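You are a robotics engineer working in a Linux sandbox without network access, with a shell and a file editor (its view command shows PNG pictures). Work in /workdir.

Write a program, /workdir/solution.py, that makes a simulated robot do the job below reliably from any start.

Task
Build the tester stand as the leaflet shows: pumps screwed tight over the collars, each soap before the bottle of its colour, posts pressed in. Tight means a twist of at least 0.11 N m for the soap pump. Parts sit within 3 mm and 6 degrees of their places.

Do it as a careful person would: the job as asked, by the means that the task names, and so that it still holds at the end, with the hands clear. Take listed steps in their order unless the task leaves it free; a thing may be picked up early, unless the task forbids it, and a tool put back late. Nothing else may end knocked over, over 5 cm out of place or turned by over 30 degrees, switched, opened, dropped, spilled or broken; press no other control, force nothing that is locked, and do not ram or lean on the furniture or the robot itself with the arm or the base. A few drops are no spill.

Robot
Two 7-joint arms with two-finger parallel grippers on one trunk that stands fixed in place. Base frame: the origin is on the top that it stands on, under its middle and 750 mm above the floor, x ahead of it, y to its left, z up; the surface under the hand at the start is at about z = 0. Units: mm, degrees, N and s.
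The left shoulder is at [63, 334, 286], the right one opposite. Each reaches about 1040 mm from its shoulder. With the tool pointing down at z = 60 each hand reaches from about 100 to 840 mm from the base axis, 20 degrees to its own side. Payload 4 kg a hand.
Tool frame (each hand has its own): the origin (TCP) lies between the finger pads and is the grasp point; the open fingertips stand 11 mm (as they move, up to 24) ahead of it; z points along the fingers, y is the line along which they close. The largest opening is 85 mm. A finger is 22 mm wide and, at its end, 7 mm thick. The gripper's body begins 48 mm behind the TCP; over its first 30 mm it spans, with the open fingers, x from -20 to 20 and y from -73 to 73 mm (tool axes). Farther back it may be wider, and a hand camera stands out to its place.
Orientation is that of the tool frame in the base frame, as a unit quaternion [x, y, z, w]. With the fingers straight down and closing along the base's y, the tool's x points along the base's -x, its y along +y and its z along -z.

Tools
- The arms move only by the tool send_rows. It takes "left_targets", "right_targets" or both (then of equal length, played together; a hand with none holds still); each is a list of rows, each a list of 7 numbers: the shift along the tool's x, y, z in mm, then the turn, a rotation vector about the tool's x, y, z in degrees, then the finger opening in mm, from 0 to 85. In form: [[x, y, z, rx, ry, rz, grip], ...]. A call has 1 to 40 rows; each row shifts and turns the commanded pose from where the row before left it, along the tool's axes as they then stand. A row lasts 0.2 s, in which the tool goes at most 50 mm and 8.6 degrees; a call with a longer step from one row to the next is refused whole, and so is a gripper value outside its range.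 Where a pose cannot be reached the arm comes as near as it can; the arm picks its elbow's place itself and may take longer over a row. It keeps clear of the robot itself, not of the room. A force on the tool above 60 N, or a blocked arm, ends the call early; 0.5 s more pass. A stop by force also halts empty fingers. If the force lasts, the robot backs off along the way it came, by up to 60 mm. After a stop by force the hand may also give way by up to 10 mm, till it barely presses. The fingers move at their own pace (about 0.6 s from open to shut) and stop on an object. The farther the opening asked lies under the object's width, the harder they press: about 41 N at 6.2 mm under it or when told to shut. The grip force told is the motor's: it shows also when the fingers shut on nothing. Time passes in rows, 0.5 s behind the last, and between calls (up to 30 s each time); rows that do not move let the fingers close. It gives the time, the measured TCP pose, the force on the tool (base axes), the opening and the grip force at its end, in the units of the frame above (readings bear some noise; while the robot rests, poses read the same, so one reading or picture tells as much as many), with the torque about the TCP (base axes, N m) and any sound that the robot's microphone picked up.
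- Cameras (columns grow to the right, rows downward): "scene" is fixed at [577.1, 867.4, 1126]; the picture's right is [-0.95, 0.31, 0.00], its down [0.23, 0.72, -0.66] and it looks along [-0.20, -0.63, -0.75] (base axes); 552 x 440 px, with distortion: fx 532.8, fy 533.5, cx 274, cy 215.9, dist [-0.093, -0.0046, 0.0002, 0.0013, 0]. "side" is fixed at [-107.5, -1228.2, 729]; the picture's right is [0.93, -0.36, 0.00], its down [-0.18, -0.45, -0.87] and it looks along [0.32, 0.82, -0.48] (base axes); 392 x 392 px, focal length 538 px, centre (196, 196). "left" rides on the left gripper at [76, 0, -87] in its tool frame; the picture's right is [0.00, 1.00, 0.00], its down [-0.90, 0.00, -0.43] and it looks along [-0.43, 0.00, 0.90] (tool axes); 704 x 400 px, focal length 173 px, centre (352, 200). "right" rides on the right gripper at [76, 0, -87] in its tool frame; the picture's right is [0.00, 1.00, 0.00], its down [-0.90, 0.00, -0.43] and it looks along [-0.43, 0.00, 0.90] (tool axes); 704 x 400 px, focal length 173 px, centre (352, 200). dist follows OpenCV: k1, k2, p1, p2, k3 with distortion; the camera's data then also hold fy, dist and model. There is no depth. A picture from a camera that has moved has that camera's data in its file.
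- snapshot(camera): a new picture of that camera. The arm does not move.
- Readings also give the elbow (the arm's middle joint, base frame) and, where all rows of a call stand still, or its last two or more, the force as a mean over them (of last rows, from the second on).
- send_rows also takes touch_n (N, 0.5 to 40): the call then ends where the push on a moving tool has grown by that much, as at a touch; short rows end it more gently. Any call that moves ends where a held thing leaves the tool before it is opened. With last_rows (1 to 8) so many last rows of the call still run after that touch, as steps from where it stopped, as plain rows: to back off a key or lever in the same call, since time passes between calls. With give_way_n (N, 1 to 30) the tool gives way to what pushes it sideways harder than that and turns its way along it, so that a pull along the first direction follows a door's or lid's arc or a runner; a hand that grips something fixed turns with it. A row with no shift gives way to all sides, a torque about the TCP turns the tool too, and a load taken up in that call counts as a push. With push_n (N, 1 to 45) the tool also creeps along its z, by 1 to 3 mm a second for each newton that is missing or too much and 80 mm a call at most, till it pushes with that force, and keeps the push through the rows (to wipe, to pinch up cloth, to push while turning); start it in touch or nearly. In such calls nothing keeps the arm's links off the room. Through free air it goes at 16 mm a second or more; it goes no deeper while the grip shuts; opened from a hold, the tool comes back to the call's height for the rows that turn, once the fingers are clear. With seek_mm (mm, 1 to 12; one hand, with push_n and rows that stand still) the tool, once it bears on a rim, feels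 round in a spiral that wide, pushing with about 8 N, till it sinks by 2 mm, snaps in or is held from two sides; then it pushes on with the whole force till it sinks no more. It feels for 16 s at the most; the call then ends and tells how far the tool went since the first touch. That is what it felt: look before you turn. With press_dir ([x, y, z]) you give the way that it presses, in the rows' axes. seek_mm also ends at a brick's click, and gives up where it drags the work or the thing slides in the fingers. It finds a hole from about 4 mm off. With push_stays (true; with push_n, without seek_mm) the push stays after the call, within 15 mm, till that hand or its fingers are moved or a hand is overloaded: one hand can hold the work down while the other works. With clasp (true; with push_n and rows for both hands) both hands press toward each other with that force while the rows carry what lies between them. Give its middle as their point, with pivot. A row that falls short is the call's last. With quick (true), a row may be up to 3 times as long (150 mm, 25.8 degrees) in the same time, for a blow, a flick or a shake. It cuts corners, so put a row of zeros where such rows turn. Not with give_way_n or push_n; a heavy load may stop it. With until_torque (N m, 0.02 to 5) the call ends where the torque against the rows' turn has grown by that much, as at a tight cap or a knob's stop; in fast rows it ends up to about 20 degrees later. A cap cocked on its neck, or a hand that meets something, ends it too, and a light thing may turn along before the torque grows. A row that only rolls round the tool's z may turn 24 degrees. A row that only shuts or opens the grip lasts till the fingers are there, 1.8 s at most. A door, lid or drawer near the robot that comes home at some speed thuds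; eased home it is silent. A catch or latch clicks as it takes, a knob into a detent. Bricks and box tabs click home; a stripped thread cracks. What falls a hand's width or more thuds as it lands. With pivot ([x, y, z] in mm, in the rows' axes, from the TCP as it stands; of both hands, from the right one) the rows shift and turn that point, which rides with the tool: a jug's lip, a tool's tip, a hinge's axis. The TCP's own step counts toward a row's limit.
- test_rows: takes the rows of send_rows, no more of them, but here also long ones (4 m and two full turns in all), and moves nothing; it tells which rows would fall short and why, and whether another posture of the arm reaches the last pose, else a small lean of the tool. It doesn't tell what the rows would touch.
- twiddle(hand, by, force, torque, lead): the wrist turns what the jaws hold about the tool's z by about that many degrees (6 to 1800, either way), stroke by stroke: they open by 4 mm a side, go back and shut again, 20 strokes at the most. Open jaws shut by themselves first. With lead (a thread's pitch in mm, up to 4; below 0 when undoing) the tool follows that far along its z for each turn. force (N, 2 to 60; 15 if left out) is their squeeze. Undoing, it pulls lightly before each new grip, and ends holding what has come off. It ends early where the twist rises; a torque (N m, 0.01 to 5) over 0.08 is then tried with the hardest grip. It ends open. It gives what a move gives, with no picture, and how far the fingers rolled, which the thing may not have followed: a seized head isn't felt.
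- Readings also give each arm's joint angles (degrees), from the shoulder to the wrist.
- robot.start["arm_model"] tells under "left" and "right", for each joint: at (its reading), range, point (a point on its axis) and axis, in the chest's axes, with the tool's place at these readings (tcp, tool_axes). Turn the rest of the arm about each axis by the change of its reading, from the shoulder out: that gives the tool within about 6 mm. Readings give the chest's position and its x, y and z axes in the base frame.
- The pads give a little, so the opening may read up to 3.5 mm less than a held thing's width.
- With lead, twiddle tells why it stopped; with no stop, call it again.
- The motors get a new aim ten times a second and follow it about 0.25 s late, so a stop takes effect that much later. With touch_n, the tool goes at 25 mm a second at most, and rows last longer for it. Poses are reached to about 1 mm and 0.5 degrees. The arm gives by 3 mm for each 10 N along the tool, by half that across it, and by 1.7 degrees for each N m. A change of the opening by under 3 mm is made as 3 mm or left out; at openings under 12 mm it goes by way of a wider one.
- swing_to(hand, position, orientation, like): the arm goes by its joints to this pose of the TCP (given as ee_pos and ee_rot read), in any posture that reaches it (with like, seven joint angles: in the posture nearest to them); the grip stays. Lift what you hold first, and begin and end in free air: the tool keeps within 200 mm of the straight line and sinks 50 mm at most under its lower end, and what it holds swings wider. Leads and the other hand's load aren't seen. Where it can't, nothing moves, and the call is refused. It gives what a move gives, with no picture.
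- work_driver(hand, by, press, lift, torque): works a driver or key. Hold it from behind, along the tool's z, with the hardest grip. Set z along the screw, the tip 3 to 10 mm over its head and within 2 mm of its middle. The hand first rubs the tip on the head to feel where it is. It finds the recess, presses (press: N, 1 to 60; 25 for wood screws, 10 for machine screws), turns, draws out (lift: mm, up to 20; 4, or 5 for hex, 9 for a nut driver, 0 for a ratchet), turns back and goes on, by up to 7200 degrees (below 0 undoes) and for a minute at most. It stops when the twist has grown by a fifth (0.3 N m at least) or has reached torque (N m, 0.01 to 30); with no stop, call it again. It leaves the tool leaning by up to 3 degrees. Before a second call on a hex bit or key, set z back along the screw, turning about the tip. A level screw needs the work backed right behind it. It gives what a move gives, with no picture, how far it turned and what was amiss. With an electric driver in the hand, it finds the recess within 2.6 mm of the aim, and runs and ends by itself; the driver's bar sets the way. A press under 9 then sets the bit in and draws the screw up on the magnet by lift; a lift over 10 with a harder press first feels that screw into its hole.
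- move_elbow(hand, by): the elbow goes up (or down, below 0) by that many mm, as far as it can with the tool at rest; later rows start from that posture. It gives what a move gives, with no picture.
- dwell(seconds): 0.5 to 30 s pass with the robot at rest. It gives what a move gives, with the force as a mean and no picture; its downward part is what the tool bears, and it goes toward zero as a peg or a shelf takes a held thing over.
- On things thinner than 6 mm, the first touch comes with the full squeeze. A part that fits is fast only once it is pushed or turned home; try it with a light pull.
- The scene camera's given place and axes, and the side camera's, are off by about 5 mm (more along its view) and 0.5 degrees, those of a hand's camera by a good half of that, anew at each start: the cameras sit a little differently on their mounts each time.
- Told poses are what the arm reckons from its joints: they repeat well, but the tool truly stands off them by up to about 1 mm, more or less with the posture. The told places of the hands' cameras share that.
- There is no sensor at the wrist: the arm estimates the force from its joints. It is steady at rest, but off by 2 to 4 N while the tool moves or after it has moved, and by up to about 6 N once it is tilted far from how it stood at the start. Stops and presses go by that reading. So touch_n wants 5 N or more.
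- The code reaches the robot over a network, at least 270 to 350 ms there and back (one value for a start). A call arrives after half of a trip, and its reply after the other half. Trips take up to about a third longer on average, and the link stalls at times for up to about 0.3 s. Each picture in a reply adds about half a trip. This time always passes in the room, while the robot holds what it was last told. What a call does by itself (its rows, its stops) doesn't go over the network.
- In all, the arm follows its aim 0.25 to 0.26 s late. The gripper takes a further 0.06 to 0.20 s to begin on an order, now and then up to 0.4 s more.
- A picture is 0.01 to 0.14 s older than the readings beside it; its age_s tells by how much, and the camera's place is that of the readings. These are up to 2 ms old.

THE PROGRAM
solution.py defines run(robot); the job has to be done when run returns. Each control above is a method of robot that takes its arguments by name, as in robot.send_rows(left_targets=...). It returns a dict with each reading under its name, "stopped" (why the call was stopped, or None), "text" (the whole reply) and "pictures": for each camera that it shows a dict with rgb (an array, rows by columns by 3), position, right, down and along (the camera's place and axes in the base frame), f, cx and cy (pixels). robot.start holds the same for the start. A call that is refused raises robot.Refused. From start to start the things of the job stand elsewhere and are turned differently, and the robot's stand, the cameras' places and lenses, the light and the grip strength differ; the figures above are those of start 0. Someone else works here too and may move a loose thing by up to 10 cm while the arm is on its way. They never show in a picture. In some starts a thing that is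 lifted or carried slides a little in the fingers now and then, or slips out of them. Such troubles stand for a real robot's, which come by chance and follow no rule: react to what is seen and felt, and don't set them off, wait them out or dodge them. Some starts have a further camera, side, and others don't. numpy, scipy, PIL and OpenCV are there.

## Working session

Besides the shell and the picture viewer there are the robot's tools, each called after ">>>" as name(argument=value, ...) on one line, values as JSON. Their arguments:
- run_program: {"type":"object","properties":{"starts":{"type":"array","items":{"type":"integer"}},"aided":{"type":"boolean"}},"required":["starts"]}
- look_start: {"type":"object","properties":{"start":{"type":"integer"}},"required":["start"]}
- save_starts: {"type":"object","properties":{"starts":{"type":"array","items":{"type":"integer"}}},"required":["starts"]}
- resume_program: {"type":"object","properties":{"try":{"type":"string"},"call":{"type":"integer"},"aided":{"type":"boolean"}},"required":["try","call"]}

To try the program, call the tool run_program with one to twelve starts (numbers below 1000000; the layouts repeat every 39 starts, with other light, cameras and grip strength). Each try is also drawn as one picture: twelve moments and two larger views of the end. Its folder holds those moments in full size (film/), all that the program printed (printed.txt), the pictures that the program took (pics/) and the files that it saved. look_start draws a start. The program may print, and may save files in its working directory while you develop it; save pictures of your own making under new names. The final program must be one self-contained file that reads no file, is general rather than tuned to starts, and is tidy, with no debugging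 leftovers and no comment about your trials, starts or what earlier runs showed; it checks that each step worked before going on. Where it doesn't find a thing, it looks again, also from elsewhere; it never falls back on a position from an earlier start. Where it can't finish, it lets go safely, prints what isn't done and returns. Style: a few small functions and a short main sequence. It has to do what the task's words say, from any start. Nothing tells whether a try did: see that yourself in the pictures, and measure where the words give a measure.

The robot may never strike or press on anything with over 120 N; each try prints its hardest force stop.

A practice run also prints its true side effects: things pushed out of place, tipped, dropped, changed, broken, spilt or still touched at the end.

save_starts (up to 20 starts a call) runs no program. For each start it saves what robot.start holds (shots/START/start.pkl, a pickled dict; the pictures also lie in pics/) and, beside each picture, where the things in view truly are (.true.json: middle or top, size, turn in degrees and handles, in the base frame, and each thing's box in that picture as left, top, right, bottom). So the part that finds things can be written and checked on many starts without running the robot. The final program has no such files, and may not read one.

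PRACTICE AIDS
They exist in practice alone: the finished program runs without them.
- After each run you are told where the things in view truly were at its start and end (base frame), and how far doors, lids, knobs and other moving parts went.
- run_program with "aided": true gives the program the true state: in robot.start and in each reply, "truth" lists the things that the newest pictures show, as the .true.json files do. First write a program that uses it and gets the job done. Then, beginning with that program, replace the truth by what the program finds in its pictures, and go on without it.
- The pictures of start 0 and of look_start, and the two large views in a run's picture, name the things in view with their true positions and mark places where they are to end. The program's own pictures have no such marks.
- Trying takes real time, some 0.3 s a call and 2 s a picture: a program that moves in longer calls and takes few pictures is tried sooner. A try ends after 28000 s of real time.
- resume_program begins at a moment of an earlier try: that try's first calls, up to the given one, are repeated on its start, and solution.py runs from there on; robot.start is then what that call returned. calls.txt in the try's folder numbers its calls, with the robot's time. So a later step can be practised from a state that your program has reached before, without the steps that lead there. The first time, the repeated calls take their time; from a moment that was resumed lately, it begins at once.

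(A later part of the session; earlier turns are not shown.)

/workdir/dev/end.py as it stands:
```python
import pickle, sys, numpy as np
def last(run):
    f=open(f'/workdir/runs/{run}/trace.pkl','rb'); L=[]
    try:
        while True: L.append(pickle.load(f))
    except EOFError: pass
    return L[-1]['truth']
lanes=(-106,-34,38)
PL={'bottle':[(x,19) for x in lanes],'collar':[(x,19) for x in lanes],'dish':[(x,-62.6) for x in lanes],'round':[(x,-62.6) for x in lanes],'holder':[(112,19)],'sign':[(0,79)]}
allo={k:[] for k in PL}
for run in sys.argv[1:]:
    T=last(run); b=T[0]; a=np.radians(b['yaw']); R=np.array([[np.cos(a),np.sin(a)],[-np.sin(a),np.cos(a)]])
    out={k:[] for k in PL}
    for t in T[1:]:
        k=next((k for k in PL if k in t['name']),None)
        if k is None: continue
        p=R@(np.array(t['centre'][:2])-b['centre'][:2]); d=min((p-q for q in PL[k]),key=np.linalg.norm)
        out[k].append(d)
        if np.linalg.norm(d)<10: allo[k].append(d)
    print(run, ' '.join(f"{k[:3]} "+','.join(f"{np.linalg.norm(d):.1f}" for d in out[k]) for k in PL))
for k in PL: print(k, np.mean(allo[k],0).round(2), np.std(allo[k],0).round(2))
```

>>> run_program(starts=[37,4,6,17,18,8,42,54,62,67,68,49], aided=true)

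```text
start 37: the program ran to its end; ended at 1877 s after 603 calls; force stops 0; side effects: none; picture: runs/036_start37/film.png
truly, at the start (base frame, mm): tester stand base middle [418.0, 53.0, 18.0], turned -92.0 degrees; ginger tester bottle middle [676.0, 329.0, 46.0], turned -6.0 degrees; tester collar middle [184.0, 300.0, 5.0], turned 84.0 degrees; soap dish middle [375.0, -376.0, 9.0], turned -99.0 degrees; round ginger soap middle [299.0, -422.0, 11.0], turned -88.0 degrees; lotus tester bottle middle [173.0, 193.0, 46.0], turned 98.0 degrees; tester collar middle [274.0, 260.0, 5.0], turned -153.0 degrees; soap dish middle [272.0, -238.0, 9.0], turned 106.0 degrees; round lotus soap middle [202.0, 49.0, 11.0], turned 154.0 degrees; seaweed tester bottle middle [297.0, 524.0, 46.0], turned -164.0 degrees; tester collar middle [389.0, 314.0, 5.0], turned -112.0 degrees; soap dish middle [101.0, -12.0, 9.0], turned -122.0 degrees; round seaweed soap middle [604.0, -224.0, 11.0], turned 134.0 degrees; scent strip holder middle [356.0, -198.0, 37.0], turned 73.0 degrees; hand care sign middle [492.0, -314.0, 36.0], turned -76.0 degrees; soap pump middle [117.0, 335.0, 12.0], turned -145.0 degrees
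truly, at the end (base frame, mm): tester stand base middle [418.0, 53.0, 18.0], turned -92.0 degrees; ginger tester bottle middle [441.0, 158.0, 58.0], turned -91.0 degrees; tester collar middle [436.0, 15.0, 87.0], turned 96.0 degrees; soap dish middle [354.0, 18.0, 21.0], turned 71.0 degrees; round ginger soap middle [360.0, 163.0, 28.0], turned -43.0 degrees; lotus tester bottle middle [438.0, 87.0, 58.0], turned 179.0 degrees; tester collar middle [438.0, 87.0, 87.0], turned -80.0 degrees; soap dish middle [357.0, 90.0, 21.0], turned -57.0 degrees; round lotus soap middle [357.0, 90.0, 28.0], turned 160.0 degrees; seaweed tester bottle middle [436.0, 15.0, 58.0], turned 179.0 degrees; tester collar middle [441.0, 159.0, 87.0], turned 174.0 degrees; soap dish middle [360.0, 161.0, 21.0], turned -64.0 degrees; round seaweed soap middle [356.0, 18.0, 28.0], turned 176.0 degrees; scent strip holder middle [433.0, -59.0, 49.0], turned 147.0 degrees; hand care sign middle [497.0, 52.0, 167.0], turned 88.0 degrees; soap pump middle [431.0, 15.0, 76.0], turned -95.0 degrees
not done: []
{'t': 1876.9, 'n': 603, 'pics': 160} 226

start 4: the program ran to its end; ended at 2402 s after 739 calls; force stops 0; side effects: none; picture: runs/036_start4/film.png
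truly, at the start (base frame, mm): tester stand base middle [335.0, 87.0, 18.0], turned -133.0 degrees; ginger tester bottle middle [600.0, 359.0, 46.0], turned 29.0 degrees; tester collar middle [631.0, 443.0, 5.0], turned 13.0 degrees; soap dish middle [-2.0, 206.0, 9.0], turned -55.0 degrees; round ginger soap middle [69.0, 138.0, 11.0], turned -20.0 degrees; lotus tester bottle middle [239.0, 389.0, 46.0], turned 166.0 degrees; tester collar middle [205.0, 306.0, 5.0], turned 77.0 degrees; soap dish middle [-69.0, -198.0, 9.0], turned 12.0 degrees; round lotus soap middle [178.0, -246.0, 11.0], turned 39.0 degrees; seaweed tester bottle middle [447.0, 319.0, 46.0], turned -71.0 degrees; tester collar middle [371.0, 346.0, 5.0], turned -113.0 degrees; soap dish middle [-101.0, 55.0, 9.0], turned -120.0 degrees; round seaweed soap middle [149.0, 193.0, 11.0], turned -93.0 degrees; scent strip holder middle [111.0, -19.0, 37.0], turned -38.0 degrees; hand care sign middle [142.0, -138.0, 36.0], turned -156.0 degrees; soap pump middle [604.0, 161.0, 10.0], turned -67.0 degrees
truly, at the end (base frame, mm): tester stand base middle [335.0, 87.0, 18.0], turned -133.0 degrees; ginger tester bottle middle [422.0, 152.0, 58.0], turned -42.0 degrees; tester collar middle [422.0, 152.0, 87.0], turned -27.0 degrees; soap dish middle [363.0, 208.0, 21.0], turned 96.0 degrees; round ginger soap middle [363.0, 208.0, 28.0], turned 32.0 degrees; lotus tester bottle middle [372.0, 99.0, 58.0], turned -132.0 degrees; tester collar middle [322.0, 47.0, 87.0], turned 120.0 degrees; soap dish middle [313.0, 155.0, 21.0], turned 46.0 degrees; round lotus soap middle [314.0, 156.0, 28.0], turned 36.0 degrees; seaweed tester bottle middle [323.0, 47.0, 58.0], turned -133.0 degrees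; tester collar middle [372.0, 99.0, 87.0], turned -124.0 degrees; soap dish middle [263.0, 102.0, 21.0], turned -34.0 degrees; round seaweed soap middle [264.0, 101.0, 28.0], turned -93.0 degrees; scent strip holder middle [273.0, -6.0, 49.0], turned -1.0 degrees; hand care sign middle [392.0, 33.0, 167.0], turned -133.0 degrees; soap pump middle [319.0, 50.0, 76.0], turned -134.0 degrees
pink bottle at [-34, 19]: the pink bottle slipped out of the fingers
pump at [-106, 19]: the pump slipped out of the fingers
pink soap at [-34, -62]: the fingers did not get hold of the pink soap
not done: []
{'t': 2401.8, 'n': 739, 'pics': 169} 357

start 6: the program ran to its end; ended at 2063 s after 689 calls; force stops 0; side effects: none; picture: runs/036_start6/film.png
truly, at the start (base frame, mm): tester stand base middle [416.0, -44.0, 18.0], turned -88.0 degrees; ginger tester bottle middle [210.0, 365.0, 46.0], turned 119.0 degrees; tester collar middle [266.0, -37.0, 5.0], turned 106.0 degrees; soap dish middle [169.0, -89.0, 9.0], turned 46.0 degrees; round ginger soap middle [405.0, -438.0, 11.0], turned -22.0 degrees; lotus tester bottle middle [625.0, 235.0, 46.0], turned -101.0 degrees; tester collar middle [338.0, 420.0, 5.0], turned 20.0 degrees; soap dish middle [205.0, -292.0, 9.0], turned -21.0 degrees; round lotus soap middle [425.0, -526.0, 11.0], turned -151.0 degrees; seaweed tester bottle middle [310.0, 315.0, 46.0], turned -28.0 degrees; tester collar middle [160.0, 200.0, 5.0], turned -166.0 degrees; soap dish middle [196.0, -447.0, 9.0], turned 90.0 degrees; round seaweed soap middle [680.0, -344.0, 11.0], turned 158.0 degrees; scent strip holder middle [329.0, -399.0, 37.0], turned -38.0 degrees; hand care sign middle [498.0, -385.0, 36.0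], turned -87.0 degrees; soap pump middle [324.0, 289.0, 14.0], turned 129.0 degrees
truly, at the end (base frame, mm): tester stand base middle [416.0, -44.0, 18.0], turned -88.0 degrees; ginger tester bottle middle [432.0, 62.0, 58.0], turned 3.0 degrees; tester collar middle [432.0, 62.0, 87.0], turned 86.0 degrees; soap dish middle [350.0, 60.0, 21.0], turned 47.0 degrees; round ginger soap middle [352.0, 61.0, 28.0], turned -23.0 degrees; lotus tester bottle middle [434.0, -9.0, 58.0], turned -177.0 degrees; tester collar middle [436.0, -82.0, 87.0], turned -99.0 degrees; soap dish middle [352.0, -12.0, 21.0], turned -177.0 degrees; round lotus soap middle [353.0, -12.0, 28.0], turned -132.0 degrees; seaweed tester bottle middle [436.0, -81.0, 58.0], turned 3.0 degrees; tester collar middle [435.0, -9.0, 87.0], turned -85.0 degrees; soap dish middle [354.0, -83.0, 21.0], turned -89.0 degrees; round seaweed soap middle [722.0, -211.0, 14.0], turned 136.0 degrees; scent strip holder middle [439.0, -155.0, 49.0], turned 57.0 degrees; hand care sign middle [495.0, -41.0, 167.0], turned -89.0 degrees; soap pump middle [427.0, 62.0, 76.0], turned -90.0 degrees
pump at [-34, 19]: the pump slipped out of the fingers
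dish at [-106, -62]: the dish slipped out of the fingers
teal soap at [38, -62]: the teal soap slipped out of the fingers
not done: [teal soap at [38, -62]]
{'t': 2063.3, 'n': 689, 'pics': 205} 225

start 17: the program ran to its end; ended at 1712 s after 546 calls; force stops 0; side effects: none; picture: runs/036_start17/film.png
truly, at the start (base frame, mm): tester stand base middle [398.0, -8.0, 18.0], turned -92.0 degrees; ginger tester bottle middle [593.0, 370.0, 46.0], turned 35.0 degrees; tester collar middle [397.0, 397.0, 5.0], turned -35.0 degrees; soap dish middle [347.0, -361.0, 9.0], turned -168.0 degrees; round ginger soap middle [316.0, -446.0, 11.0], turned -108.0 degrees; lotus tester bottle middle [628.0, 279.0, 46.0], turned -27.0 degrees; tester collar middle [311.0, 443.0, 5.0], turned -138.0 degrees; soap dish middle [168.0, -40.0, 9.0], turned -31.0 degrees; round lotus soap middle [236.0, 52.0, 11.0], turned -118.0 degrees; seaweed tester bottle middle [151.0, 66.0, 46.0], turned 171.0 degrees; tester collar middle [245.0, 168.0, 5.0], turned -139.0 degrees; soap dish middle [294.0, -239.0, 9.0], turned -68.0 degrees; round seaweed soap middle [192.0, -316.0, 11.0], turned -114.0 degrees; scent strip holder middle [620.0, -269.0, 37.0], turned 71.0 degrees; hand care sign middle [478.0, -347.0, 36.0], turned -121.0 degrees; soap pump middle [410.0, 232.0, 12.0], turned -5.0 degrees
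truly, at the end (base frame, mm): tester stand base middle [398.0, -8.0, 18.0], turned -92.0 degrees; ginger tester bottle middle [421.0, 97.0, 58.0], turned -1.0 degrees; tester collar middle [420.0, 96.0, 87.0], turned -41.0 degrees; soap dish middle [334.0, -44.0, 21.0], turned -9.0 degrees; round ginger soap middle [340.0, 100.0, 28.0], turned -53.0 degrees; lotus tester bottle middle [418.0, 25.0, 58.0], turned -91.0 degrees; tester collar middle [418.0, 25.0, 87.0], turned 165.0 degrees; soap dish middle [340.0, 100.0, 21.0], turned 47.0 degrees; round lotus soap middle [337.0, 27.0, 28.0], turned -110.0 degrees; seaweed tester bottle middle [415.0, -47.0, 58.0], turned -91.0 degrees; tester collar middle [415.0, -47.0, 87.0], turned -62.0 degrees; soap dish middle [336.0, 27.0, 21.0], turned 133.0 degrees; round seaweed soap middle [334.0, -45.0, 28.0], turned -168.0 degrees; scent strip holder middle [413.0, -121.0, 49.0], turned 177.0 degrees; hand care sign middle [477.0, -11.0, 167.0], turned -92.0 degrees; soap pump middle [410.0, -47.0, 76.0], turned -95.0 degrees
not done: []
{'t': 1711.8, 'n': 546, 'pics': 144} 174

start 18: the program ran to its end; ended at 1645 s after 516 calls; force stops 0; side effects: none; picture: runs/036_start18/film.png
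truly, at the start (base frame, mm): tester stand base middle [367.0, 100.0, 18.0], turned 173.0 degrees; ginger tester bottle middle [339.0, 624.0, 46.0], turned -114.0 degrees; tester collar middle [587.0, 420.0, 5.0], turned -83.0 degrees; soap dish middle [378.0, -71.0, 9.0], turned -10.0 degrees; round ginger soap middle [596.0, -274.0, 11.0], turned 179.0 degrees; lotus tester bottle middle [299.0, 405.0, 46.0], turned -30.0 degrees; tester collar middle [220.0, 450.0, 5.0], turned -60.0 degrees; soap dish middle [412.0, -172.0, 9.0], turned 26.0 degrees; round lotus soap middle [285.0, -366.0, 11.0], turned 146.0 degrees; seaweed tester bottle middle [150.0, 268.0, 46.0], turned -177.0 degrees; tester collar middle [209.0, 546.0, 5.0], turned -172.0 degrees; soap dish middle [212.0, -147.0, 9.0], turned -100.0 degrees; round seaweed soap middle [462.0, -89.0, 11.0], turned 165.0 degrees; scent strip holder middle [373.0, -310.0, 37.0], turned 62.0 degrees; hand care sign middle [521.0, -169.0, 36.0], turned -89.0 degrees; soap pump middle [326.0, 349.0, 43.0], turned -144.0 degrees
truly, at the end (base frame, mm): tester stand base middle [367.0, 100.0, 18.0], turned 173.0 degrees; ginger tester bottle middle [470.0, 69.0, 58.0], turned 175.0 degrees; tester collar middle [470.0, 70.0, 87.0], turned 169.0 degrees; soap dish middle [480.0, 150.0, 21.0], turned -32.0 degrees; round ginger soap middle [480.0, 150.0, 28.0], turned -55.0 degrees; lotus tester bottle middle [398.0, 77.0, 58.0], turned -5.0 degrees; tester collar middle [327.0, 86.0, 87.0], turned -126.0 degrees; soap dish middle [408.0, 159.0, 21.0], turned 27.0 degrees; round lotus soap middle [407.0, 157.0, 28.0], turned -159.0 degrees; seaweed tester bottle middle [327.0, 86.0, 58.0], turned -95.0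 degrees; tester collar middle [398.0, 77.0, 87.0], turned 98.0 degrees; soap dish middle [336.0, 167.0, 21.0], turned -105.0 degrees; round seaweed soap middle [336.0, 168.0, 28.0], turned -163.0 degrees; scent strip holder middle [254.0, 95.0, 49.0], turned 68.0 degrees; hand care sign middle [358.0, 21.0, 167.0], turned -7.0 degrees; soap pump middle [470.0, 74.0, 76.0], turned 177.0 degrees
not done: []
{'t': 1644.9, 'n': 516, 'pics': 132} 179

start 8: the program ran to its end; ended at 1845 s after 595 calls; force stops 0; side effects: none; picture: runs/036_start8/film.png
truly, at the start (base frame, mm): tester stand base middle [411.0, -62.0, 18.0], turned -90.0 degrees; ginger tester bottle middle [382.0, 374.0, 46.0], turned -28.0 degrees; tester collar middle [120.0, 132.0, 5.0], turned -17.0 degrees; soap dish middle [412.0, -408.0, 9.0], turned 118.0 degrees; round ginger soap middle [362.0, -574.0, 11.0], turned -91.0 degrees; lotus tester bottle middle [652.0, 261.0, 46.0], turned 78.0 degrees; tester collar middle [242.0, 327.0, 5.0], turned -102.0 degrees; soap dish middle [173.0, -275.0, 9.0], turned 87.0 degrees; round lotus soap middle [212.0, -67.0, 11.0], turned -8.0 degrees; seaweed tester bottle middle [316.0, 425.0, 46.0], turned -7.0 degrees; tester collar middle [377.0, 151.0, 5.0], turned 24.0 degrees; soap dish middle [473.0, -524.0, 9.0], turned -118.0 degrees; round seaweed soap middle [392.0, -275.0, 11.0], turned -132.0 degrees; scent strip holder middle [217.0, -431.0, 37.0], turned 23.0 degrees; hand care sign middle [571.0, -383.0, 36.0], turned -98.0 degrees; soap pump middle [408.0, 299.0, 12.0], turned 140.0 degrees
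truly, at the end (base frame, mm): tester stand base middle [411.0, -62.0, 18.0], turned -90.0 degrees; ginger tester bottle middle [429.0, 44.0, 58.0], turned -88.0 degrees; tester collar middle [429.0, -28.0, 87.0], turned 49.0 degrees; soap dish middle [349.0, -28.0, 21.0], turned -143.0 degrees; round ginger soap middle [348.0, 43.0, 28.0], turned 16.0 degrees; lotus tester bottle middle [430.0, -28.0, 58.0], turned 2.0 degrees; tester collar middle [430.0, -99.0, 87.0], turned -123.0 degrees; soap dish middle [348.0, -101.0, 21.0], turned -84.0 degrees; round lotus soap middle [349.0, -29.0, 28.0], turned 96.0 degrees; seaweed tester bottle middle [430.0, -100.0, 58.0], turned 2.0 degrees; tester collar middle [430.0, 45.0, 87.0], turned 7.0 degrees; soap dish middle [348.0, 44.0, 21.0], turned -64.0 degrees; round seaweed soap middle [349.0, -100.0, 28.0], turned 162.0 degrees; scent strip holder middle [432.0, -174.0, 49.0], turned 42.0 degrees; hand care sign middle [491.0, -61.0, 167.0], turned -90.0 degrees; soap pump middle [426.0, -100.0, 76.0], turned -94.0 degrees
dish at [-106, -62]: the dish slipped out of the fingers
not done: []
{'t': 1845.0, 'n': 595, 'pics': 157} 187

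start 42: the program ran to its end; ended at 1645 s after 536 calls; force stops 0; side effects: none; picture: runs/036_start42/film.png
truly, at the start (base frame, mm): tester stand base middle [397.0, -350.0, 18.0], turned -93.0 degrees; ginger tester bottle middle [153.0, 4.0, 46.0], turned -84.0 degrees; soap dish middle [223.0, -310.0, 9.0], turned 141.0 degrees; round ginger soap middle [402.0, -723.0, 11.0], turned 172.0 degrees; lotus tester bottle middle [649.0, -106.0, 46.0], turned 75.0 degrees; tester collar middle [217.0, 92.0, 5.0], turned -14.0 degrees; soap dish middle [169.0, -738.0, 9.0], turned 94.0 degrees; round lotus soap middle [127.0, -608.0, 11.0], turned 137.0 degrees; seaweed tester bottle middle [375.0, -116.0, 46.0], turned 16.0 degrees; tester collar middle [271.0, -118.0, 5.0], turned 104.0 degrees; soap dish middle [387.0, -618.0, 9.0], turned 169.0 degrees; round seaweed soap middle [170.0, -427.0, 11.0], turned 122.0 degrees; scent strip holder middle [278.0, -581.0, 37.0], turned -173.0 degrees; hand care sign middle [504.0, -663.0, 36.0], turned -90.0 degrees; soap pump middle [556.0, 154.0, 12.0], turned 2.0 degrees; soap pump middle [370.0, 18.0, 12.0], turned -59.0 degrees
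truly, at the end (base frame, mm): tester stand base middle [397.0, -350.0, 18.0], turned -93.0 degrees; ginger tester bottle middle [422.0, -246.0, 58.0], turned 178.0 degrees; tester collar middle [413.0, -389.0, 87.0], turned -85.0 degrees; soap dish middle [332.0, -385.0, 21.0], turned 5.0 degrees; round ginger soap middle [340.0, -242.0, 28.0], turned -71.0 degrees; lotus tester bottle middle [418.0, -317.0, 58.0], turned -2.0 degrees; tester collar middle [422.0, -247.0, 87.0], turned -10.0 degrees; soap dish middle [337.0, -313.0, 21.0], turned -161.0 degrees; round lotus soap middle [337.0, -313.0, 28.0], turned -136.0 degrees; seaweed tester bottle middle [413.0, -390.0, 58.0], turned -3.0 degrees; tester collar middle [418.0, -317.0, 87.0], turned 76.0 degrees; soap dish middle [340.0, -240.0, 21.0], turned 136.0 degrees; round seaweed soap middle [333.0, -385.0, 28.0], turned 58.0 degrees; scent strip holder middle [410.0, -464.0, 49.0], turned -107.0 degrees; hand care sign middle [476.0, -356.0, 167.0], turned -93.0 degrees; soap pump middle [409.0, -390.0, 76.0], turned -91.0 degrees
not done: []
{'t': 1644.7, 'n': 536, 'pics': 141} 184

start 54: the program ran to its end; ended at 1822 s after 590 calls; force stops 0; side effects: none; picture: runs/036_start54/film.png
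truly, at the start (base frame, mm): tester stand base middle [350.0, -115.0, 18.0], turned -87.0 degrees; ginger tester bottle middle [228.0, 118.0, 46.0], turned -110.0 degrees; tester collar middle [174.0, -25.0, 5.0], turned -179.0 degrees; soap dish middle [68.0, -138.0, 9.0], turned 137.0 degrees; round ginger soap middle [335.0, -379.0, 11.0], turned 55.0 degrees; lotus tester bottle middle [100.0, 206.0, 46.0], turned 106.0 degrees; tester collar middle [153.0, 100.0, 5.0], turned 165.0 degrees; soap dish middle [451.0, -399.0, 9.0], turned -7.0 degrees; round lotus soap middle [329.0, -563.0, 11.0], turned 2.0 degrees; seaweed tester bottle middle [273.0, 229.0, 46.0], turned -4.0 degrees; tester collar middle [181.0, 206.0, 5.0], turned -36.0 degrees; soap dish middle [126.0, -426.0, 9.0], turned -109.0 degrees; round seaweed soap middle [240.0, -364.0, 11.0], turned 140.0 degrees; scent strip holder middle [382.0, -488.0, 37.0], turned -54.0 degrees; hand care sign middle [534.0, -425.0, 36.0], turned -90.0 degrees; soap pump middle [294.0, 264.0, 13.0], turned 177.0 degrees
truly, at the end (base frame, mm): tester stand base middle [351.0, -115.0, 18.0], turned -87.0 degrees; ginger tester bottle middle [363.0, -8.0, 58.0], turned 93.0 degrees; tester collar middle [367.0, -79.0, 87.0], turned 169.0 degrees; soap dish middle [281.0, -13.0, 21.0], turned 70.0 degrees; round ginger soap middle [282.0, -13.0, 28.0], turned 105.0 degrees; lotus tester bottle middle [368.0, -80.0, 58.0], turned -175.0 degrees; tester collar middle [363.0, -8.0, 87.0], turned -144.0 degrees; soap dish middle [285.0, -84.0, 21.0], turned -164.0 degrees; round lotus soap middle [287.0, -84.0, 28.0], turned 117.0 degrees; seaweed tester bottle middle [372.0, -152.0, 58.0], turned 5.0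 degrees; tester collar middle [371.0, -152.0, 87.0], turned -33.0 degrees; soap dish middle [290.0, -156.0, 21.0], turned 67.0 degrees; round seaweed soap middle [290.0, -156.0, 28.0], turned -175.0 degrees; scent strip holder middle [376.0, -225.0, 49.0], turned 25.0 degrees; hand care sign middle [430.0, -111.0, 167.0], turned -87.0 degrees; soap pump middle [363.0, -80.0, 76.0], turned -92.0 degrees
holder at [112, 19]: the fingers did not get hold of the holder
not done: []
{'t': 1822.0, 'n': 590, 'pics': 149} 212

start 62: the program ran to its end; ended at 1785 s after 577 calls; force stops 0; side effects: none; picture: runs/036_start62/film.png
truly, at the start (base frame, mm): tester stand base middle [424.0, -2.0, 18.0], turned -89.0 degrees; ginger tester bottle middle [208.0, 372.0, 46.0], turned 67.0 degrees; tester collar middle [97.0, 122.0, 5.0], turned -55.0 degrees; soap dish middle [148.0, 19.0, 9.0], turned -118.0 degrees; round ginger soap middle [333.0, -477.0, 11.0], turned 132.0 degrees; lotus tester bottle middle [379.0, 379.0, 46.0], turned 125.0 degrees; tester collar middle [238.0, 64.0, 5.0], turned -102.0 degrees; soap dish middle [129.0, -209.0, 9.0], turned -158.0 degrees; round lotus soap middle [423.0, -338.0, 11.0], turned 116.0 degrees; seaweed tester bottle middle [379.0, 237.0, 46.0], turned -113.0 degrees; tester collar middle [414.0, 309.0, 5.0], turned 14.0 degrees; soap dish middle [186.0, -354.0, 9.0], turned -84.0 degrees; round seaweed soap middle [230.0, -259.0, 11.0], turned 163.0 degrees; scent strip holder middle [182.0, -110.0, 37.0], turned 161.0 degrees; hand care sign middle [529.0, -366.0, 36.0], turned -108.0 degrees; soap pump middle [268.0, 204.0, 12.0], turned -143.0 degrees
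truly, at the end (base frame, mm): tester stand base middle [424.0, -2.0, 18.0], turned -89.0 degrees; ginger tester bottle middle [442.0, 103.0, 58.0], turned 91.0 degrees; tester collar middle [444.0, -40.0, 87.0], turned -6.0 degrees; soap dish middle [361.0, 103.0, 21.0], turned 160.0 degrees; round ginger soap middle [362.0, 104.0, 28.0], turned -138.0 degrees; lotus tester bottle middle [443.0, 32.0, 58.0], turned 92.0 degrees; tester collar middle [443.0, 32.0, 87.0], turned -110.0 degrees; soap dish middle [362.0, 31.0, 21.0], turned 57.0 degrees; round lotus soap middle [361.0, 31.0, 28.0], turned -145.0 degrees; seaweed tester bottle middle [444.0, -40.0, 58.0], turned -88.0 degrees; tester collar middle [443.0, 103.0, 87.0], turned -27.0 degrees; soap dish middle [362.0, -41.0, 21.0], turned 116.0 degrees; round seaweed soap middle [362.0, -42.0, 28.0], turned 97.0 degrees; scent strip holder middle [445.0, -114.0, 49.0], turned 163.0 degrees; hand care sign middle [503.0, -2.0, 167.0], turned 90.0 degrees; soap pump middle [438.0, 103.0, 76.0], turned -89.0 degrees
not done: []
{'t': 1785.3, 'n': 577, 'pics': 148} 208

start 67: the program ran to its end; ended at 1710 s after 553 calls; force stops 0; side effects: none; picture: runs/036_start67/film.png
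truly, at the start (base frame, mm): tester stand base middle [418.0, -152.0, 18.0], turned -91.0 degrees; ginger tester bottle middle [253.0, -101.0, 46.0], turned 8.0 degrees; tester collar middle [698.0, 145.0, 5.0], turned 133.0 degrees; soap dish middle [323.0, -637.0, 9.0], turned 36.0 degrees; round ginger soap middle [277.0, -510.0, 11.0], turned -113.0 degrees; lotus tester bottle middle [164.0, 54.0, 46.0], turned -144.0 degrees; tester collar middle [433.0, 235.0, 5.0], turned -101.0 degrees; soap dish middle [567.0, -537.0, 9.0], turned -154.0 degrees; round lotus soap middle [574.0, -412.0, 11.0], turned 7.0 degrees; seaweed tester bottle middle [113.0, 198.0, 46.0], turned 39.0 degrees; tester collar middle [333.0, 59.0, 5.0], turned -1.0 degrees; soap dish middle [383.0, -544.0, 9.0], turned -154.0 degrees; round seaweed soap middle [398.0, -360.0, 11.0], turned -61.0 degrees; scent strip holder middle [255.0, -219.0, 37.0], turned 10.0 degrees; hand care sign middle [478.0, -456.0, 36.0], turned -94.0 degrees; soap pump middle [338.0, 173.0, 12.0], turned -148.0 degrees
truly, at the end (base frame, mm): tester stand base middle [418.0, -152.0, 18.0], turned -91.0 degrees; ginger tester bottle middle [438.0, -46.0, 58.0], turned -90.0 degrees; tester collar middle [436.0, -190.0, 87.0], turned -21.0 degrees; soap dish middle [355.0, -189.0, 21.0], turned 87.0 degrees; round ginger soap middle [356.0, -45.0, 28.0], turned -39.0 degrees; lotus tester bottle middle [437.0, -118.0, 58.0], turned -179.0 degrees; tester collar middle [438.0, -118.0, 87.0], turned -90.0 degrees; soap dish middle [357.0, -45.0, 21.0], turned -131.0 degrees; round lotus soap middle [357.0, -118.0, 28.0], turned -50.0 degrees; seaweed tester bottle middle [436.0, -190.0, 58.0], turned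 -179.0 degrees; tester collar middle [438.0, -46.0, 87.0], turned 33.0 degrees; soap dish middle [356.0, -118.0, 21.0], turned -48.0 degrees; round seaweed soap middle [356.0, -189.0, 28.0], turned -115.0 degrees; scent strip holder middle [436.0, -265.0, 49.0], turned -45.0 degrees; hand care sign middle [497.0, -153.0, 167.0], turned -91.0 degrees; soap pump middle [433.0, -46.0, 76.0], turned -93.0 degrees
post at [100, 79]: no hand gets at the post
post at [100, 79]: no hand gets at the post
not done: []
{'t': 1709.3, 'n': 553, 'pics': 144} 181

start 68: the program ran to its end; ended at 1799 s after 608 calls; force stops 0; side effects: none; picture: runs/036_start68/film.png
truly, at the start (base frame, mm): tester stand base middle [405.0, -45.0, 18.0], turned -92.0 degrees; ginger tester bottle middle [592.0, 353.0, 46.0], turned -25.0 degrees; tester collar middle [380.0, 216.0, 5.0], turned -93.0 degrees; soap dish middle [396.0, -352.0, 9.0], turned -64.0 degrees; round ginger soap middle [599.0, -400.0, 11.0], turned -144.0 degrees; lotus tester bottle middle [358.0, 388.0, 46.0], turned 6.0 degrees; tester collar middle [171.0, 221.0, 5.0], turned -164.0 degrees; soap dish middle [394.0, -477.0, 9.0], turned 11.0 degrees; round lotus soap middle [360.0, -258.0, 11.0], turned 54.0 degrees; seaweed tester bottle middle [150.0, 101.0, 46.0], turned -137.0 degrees; tester collar middle [220.0, 392.0, 5.0], turned -112.0 degrees; soap dish middle [306.0, -553.0, 9.0], turned 154.0 degrees; round seaweed soap middle [291.0, -253.0, 11.0], turned 24.0 degrees; scent strip holder middle [164.0, -158.0, 37.0], turned -13.0 degrees; hand care sign middle [522.0, -346.0, 36.0], turned -89.0 degrees; soap pump middle [502.0, 423.0, 68.0], turned -153.0 degrees
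truly, at the end (base frame, mm): tester stand base middle [405.0, -45.0, 18.0], turned -92.0 degrees; ginger tester bottle middle [427.0, 60.0, 58.0], turned -90.0 degrees; tester collar middle [427.0, 60.0, 87.0], turned -57.0 degrees; soap dish middle [342.0, -9.0, 21.0], turned 40.0 degrees; round ginger soap middle [345.0, 62.0, 28.0], turned 175.0 degrees; lotus tester bottle middle [425.0, -12.0, 58.0], turned 0.0 degrees; tester collar middle [425.0, -11.0, 87.0], turned -162.0 degrees; soap dish middle [345.0, 63.0, 21.0], turned 107.0 degrees; round lotus soap middle [344.0, -9.0, 28.0], turned 148.0 degrees; seaweed tester bottle middle [423.0, -84.0, 58.0], turned 180.0 degrees; tester collar middle [423.0, -85.0, 87.0], turned 97.0 degrees; soap dish middle [341.0, -81.0, 21.0], turned -53.0 degrees; round seaweed soap middle [342.0, -83.0, 28.0], turned -54.0 degrees; scent strip holder middle [421.0, -159.0, 49.0], turned -10.0 degrees; hand care sign middle [484.0, -46.0, 167.0], turned 88.0 degrees; soap pump middle [422.0, 60.0, 76.0], turned -93.0 degrees
teal bottle at [38, 19]: the teal bottle slipped out of the fingers
collar at [38, 19]: the fingers did not get hold of the collar
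pink soap at [-34, -62]: the pink soap slipped out of the fingers
pink soap at [-34, -62]: the fingers did not get hold of the pink soap
not done: []
{'t': 1799.0, 'n': 608, 'pics': 161} 201

start 49: the program ran to its end; ended at 2039 s after 640 calls; force stops 0; side effects: none; picture: runs/036_start49/film.png
truly, at the start (base frame, mm): tester stand base middle [429.0, 79.0, 18.0], turned -90.0 degrees; ginger tester bottle middle [695.0, 553.0, 46.0], turned 135.0 degrees; tester collar middle [215.0, 332.0, 5.0], turned -105.0 degrees; soap dish middle [149.0, -167.0, 9.0], turned -48.0 degrees; round ginger soap middle [369.0, -254.0, 11.0], turned -176.0 degrees; lotus tester bottle middle [183.0, 413.0, 46.0], turned -142.0 degrees; tester collar middle [225.0, 146.0, 5.0], turned -148.0 degrees; soap dish middle [174.0, -25.0, 9.0], turned -98.0 degrees; round lotus soap middle [245.0, -166.0, 11.0], turned -27.0 degrees; seaweed tester bottle middle [182.0, 230.0, 46.0], turned 83.0 degrees; tester collar middle [387.0, 342.0, 5.0], turned 163.0 degrees; soap dish middle [374.0, -334.0, 9.0], turned -4.0 degrees; round seaweed soap middle [404.0, -178.0, 11.0], turned -73.0 degrees; scent strip holder middle [586.0, -158.0, 37.0], turned -96.0 degrees; hand care sign middle [481.0, -221.0, 36.0], turned -88.0 degrees; soap pump middle [192.0, 334.0, 13.0], turned 74.0 degrees
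truly, at the end (base frame, mm): tester stand base middle [429.0, 79.0, 18.0], turned -90.0 degrees; ginger tester bottle middle [447.0, 185.0, 58.0], turned -89.0 degrees; tester collar middle [447.0, 40.0, 87.0], turned -38.0 degrees; soap dish middle [366.0, 112.0, 21.0], turned 158.0 degrees; round ginger soap middle [367.0, 185.0, 28.0], turned -178.0 degrees; lotus tester bottle middle [448.0, 113.0, 58.0], turned 92.0 degrees; tester collar middle [448.0, 186.0, 87.0], turned -97.0 degrees; soap dish middle [366.0, 185.0, 21.0], turned -24.0 degrees; round lotus soap middle [366.0, 114.0, 28.0], turned -78.0 degrees; seaweed tester bottle middle [448.0, 41.0, 58.0], turned 91.0 degrees; tester collar middle [447.0, 112.0, 87.0], turned 86.0 degrees; soap dish middle [366.0, 40.0, 21.0], turned 164.0 degrees; round seaweed soap middle [367.0, 41.0, 28.0], turned -88.0 degrees; scent strip holder middle [448.0, -33.0, 49.0], turned 22.0 degrees; hand care sign middle [508.0, 78.0, 167.0], turned -90.0 degrees; soap pump middle [443.0, 185.0, 76.0], turned -89.0 degrees
not done: []
{'t': 2038.6, 'n': 640, 'pics': 168} 202
```

```bash
cd /workdir && python3 dev/end.py $(ls runs | grep ^036) 2>&1 | cut -c1-260; n=$(grep -n "teal soap slipped" runs/036_start6/log.txt | head -1 | cut -d: -f1); sed -n "$((n-12)),$((n+3))p" runs/036_start6/log.txt | cut -c1-220; sed -n "$n,\$p" runs/036_start6/log.txt | grep "find" | cut -c1-200 | head -20
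```

```text
036_start17 bot 0.4,0.4,0.8 col 1.4,0.4,0.8 dis 0.2,0.9,1.3 rou 0.9,1.2,1.2 hol 0.4 sig 0.2
036_start18 bot 0.8,0.4,0.2 col 1.8,0.2,0.4 dis 0.8,1.1,0.9 rou 0.8,1.7,1.5 hol 0.5 sig 0.9
036_start37 bot 0.4,0.7,0.7 col 0.7,0.7,0.8 dis 0.8,0.9,0.9 rou 2.1,0.9,2.0 hol 0.6 sig 1.8
036_start4 bot 0.9,0.1,0.7 col 0.9,1.2,0.1 dis 1.7,0.7,0.3 rou 1.7,2.1,1.1 hol 1.9 sig 0.8
036_start42 bot 1.0,0.2,1.4 col 1.0,1.9,0.2 dis 0.6,0.8,0.9 rou 1.1,0.8,0.6 hol 1.2 sig 1.9
036_start49 bot 1.0,0.0,0.0 col 1.4,1.0,1.4 dis 1.1,0.4,1.1 rou 0.6,1.1,0.6 hol 0.0 sig 1.0
036_start54 bot 1.4,0.2,0.1 col 1.6,1.4,1.0 dis 2.0,1.7,0.5 rou 1.1,0.4,0.5 hol 0.9 sig 0.2
036_start6 bot 0.9,0.4,0.4 col 0.9,0.8,1.3 dis 0.4,0.3,1.4 rou 2.6,0.8,388.5 hol 0.3 sig 0.2
036_start62 bot 1.6,0.7,0.5 col 0.5,0.7,2.3 dis 1.4,1.2,0.1 rou 2.7,0.2,0.9 hol 0.4 sig 1.4
036_start67 bot 0.9,0.7,0.5 col 0.5,0.5,0.9 dis 0.3,0.3,1.1 rou 1.3,1.5,1.3 hol 1.2 sig 0.4
036_start68 bot 0.7,0.4,0.5 col 0.7,0.7,1.4 dis 1.6,1.1,0.2 rou 1.6,0.4,2.4 hol 1.7 sig 1.8
036_start8 bot 1.0,0.0,0.0 col 1.0,1.0,1.0 dis 0.6,1.1,0.4 rou 1.1,1.2,0.6 hol 2.0 sig 1.4
bottle [ 0.07 -0.14] [0.46 0.53]
collar [ 0.06 -0.21] [0.74 0.75]
dish [ 0.04 -0.18] [0.63 0.74]
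round [0.09 0.4 ] [0.97 0.87]
holder [0.01 0.24] [0.83 0.72]
sign [-0.05  0.12] [1.1  0.34]
  480 r look
#480 t1570 c187 find teal soap 0.61  [680.0 -343.3 0.0 yaw 129.5 lean 0.0] moved 1.05 2
#480 t1570 c188 plan teal soap [679.9 -343.3 0.0 yaw 129.5 lean 0.0] ERR [-0.1  0.7  0. ] tilt 0 0.39 right [679.5 -342.9 36.4 yaw 144.5 lean 5.0] [355.3 -83.5 53.4 yaw -28.5 lean 5.0] 39
  481 t1574 r send_  [679.5 -342.8 185.9 yaw 144.8 lean 4.9] w85.2 F[ 0.1  1.  -0.2] q3 -30 q7 130 
  482 r look
#482 t1574 c188 find teal soap 0.62  [680.7 -343.6 0.0 yaw 129.4 lean 0.0] moved 0.89 2
#482 t1574 c189 plan teal soap [679.9 -343.5 0.0 yaw 128.7 lean 0.0] ERR [-0.1  0.5  0. ] tilt 0 0.39 right [679.5 -343.1 36.4 yaw 143.7 lean 5.0] [355.3 -83.5 53.4 yaw -28.5 lean 5.0] 39
  483 t1576 r send_  [679.5 -342.4 186.2 yaw 144.8 lean 4.9] w49.2 F[ 0.1  1.  -0.2] q3 -30 q7 130 
  484 t1583 r send_ {'touch_n': 8} [680.6 -345.0 35.8 yaw 143.9 lean 5.3] w49.2 F[0.1 0.5 2. ] q3 -26 q7 124 
  485 t1585 r send_  [680.7 -344.6 36.3 yaw 143.9 lean 5.3] w38.4 F[0.1 0.4 2.1] q3 -26 q7 124 
  486 t1588 r send_ {'touch_n': 9} [680.3 -344.7 80.6 yaw 143.9 lean 5.3] w38.4 F[-0.9  0.  -3.5] q3 -27 q7 125 
  487 t1592 r send_  [636.1 -273.0 250.4 yaw 113.0 lean 3.3] w0.0 F[-0.1 -0.8  1.1] q3 -25 q7 96 heard: thud | stopped in row 14 (right hand): the held thing left the tool; the commanded pose is now the measured one
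#487 t1592 c189 TROUBLE teal soap at [38, -62] the teal soap slipped out of the fingers  
  488 t1593 r send_  [635.9 -273.0 250.4 yaw 113.0 lean 3.3] w7.9 F[-0.6 -1.8  1.5] q3 -25 q7 96 
  489 t1594 r send_  [635.6 -273.0 260.5 yaw 113.0 lean 3.3] w7.9 F[ 0.9 -0.2 -2. ] q3 -25 q7 96 
  490 t1600 r send_  [561.0 -382.5 234.0 yaw -6.1 lean 0.1] w85.2 F[0.4 1.5 1.1] q3 2 q7 1 
#499 t1612 c191 find teal soap 0  [0.0 0.0 0.0 yaw 0.0 lean 0.0] moved None 1
#499 t1612 c191 find teal soap 0  [0.0 0.0 0.0 yaw 0.0 lean 0.0] moved None 1
#509 t1630 c193 find teal soap 0  [0.0 0.0 0.0 yaw 0.0 lean 0.0] moved None 1
#509 t1630 c193 find teal soap 0  [0.0 0.0 0.0 yaw 0.0 lean 0.0] moved None 1
#530 t1686 c198 find teal soap 0  [0.0 0.0 0.0 yaw 0.0 lean 0.0] moved None 1
#530 t1686 c198 find teal soap 0  [0.0 0.0 0.0 yaw 0.0 lean 0.0] moved None 1
#561 t1759 c205 find teal soap 0  [0.0 0.0 0.0 yaw 0.0 lean 0.0] moved None 1
#561 t1759 c205 find teal soap 0  [0.0 0.0 0.0 yaw 0.0 lean 0.0] moved None 1
#594 t1842 c212 find teal soap 0  [0.0 0.0 0.0 yaw 0.0 lean 0.0] moved None 1
#594 t1842 c213 find teal soap 0  [0.0 0.0 0.0 yaw 0.0 lean 0.0] moved None 1
#597 t1857 c214 find holder 0.70  [329.5 -398.4 -0.0 yaw 166.5 lean 0.0] moved 0.82 2
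#599 t1861 c215 find holder 0.74  [329.1 -398.1 -0.0 yaw 165.8 lean 0.0] moved 0.51 2
#622 t1924 c218 find post 0.19  [505.4 158.6 4.0 yaw 88.8 lean 0.0] moved 0.49 2
#626 t1931 c219 find post 0.19  [505.6 159.7 4.0 yaw 90.1 lean 0.0] moved 1.25 2
#642 t1966 c220 find post 0.22  [505.4 204.9 4.0 yaw 89.4 lean 0.0] moved 4.32 2
#646 t1972 c221 find post 0.22  [505.7 204.8 4.0 yaw 90.6 lean 0.0] moved 0.34 2
#665 t2013 c223 find sign 0.30  [498.8 -385.2 5.0 yaw 93.0 lean 0.0] moved 0.25 2
#671 t2023 c224 find sign 0.43  [498.8 -385.1 5.0 yaw 93.1 lean 0.0] moved 0.18 2
```

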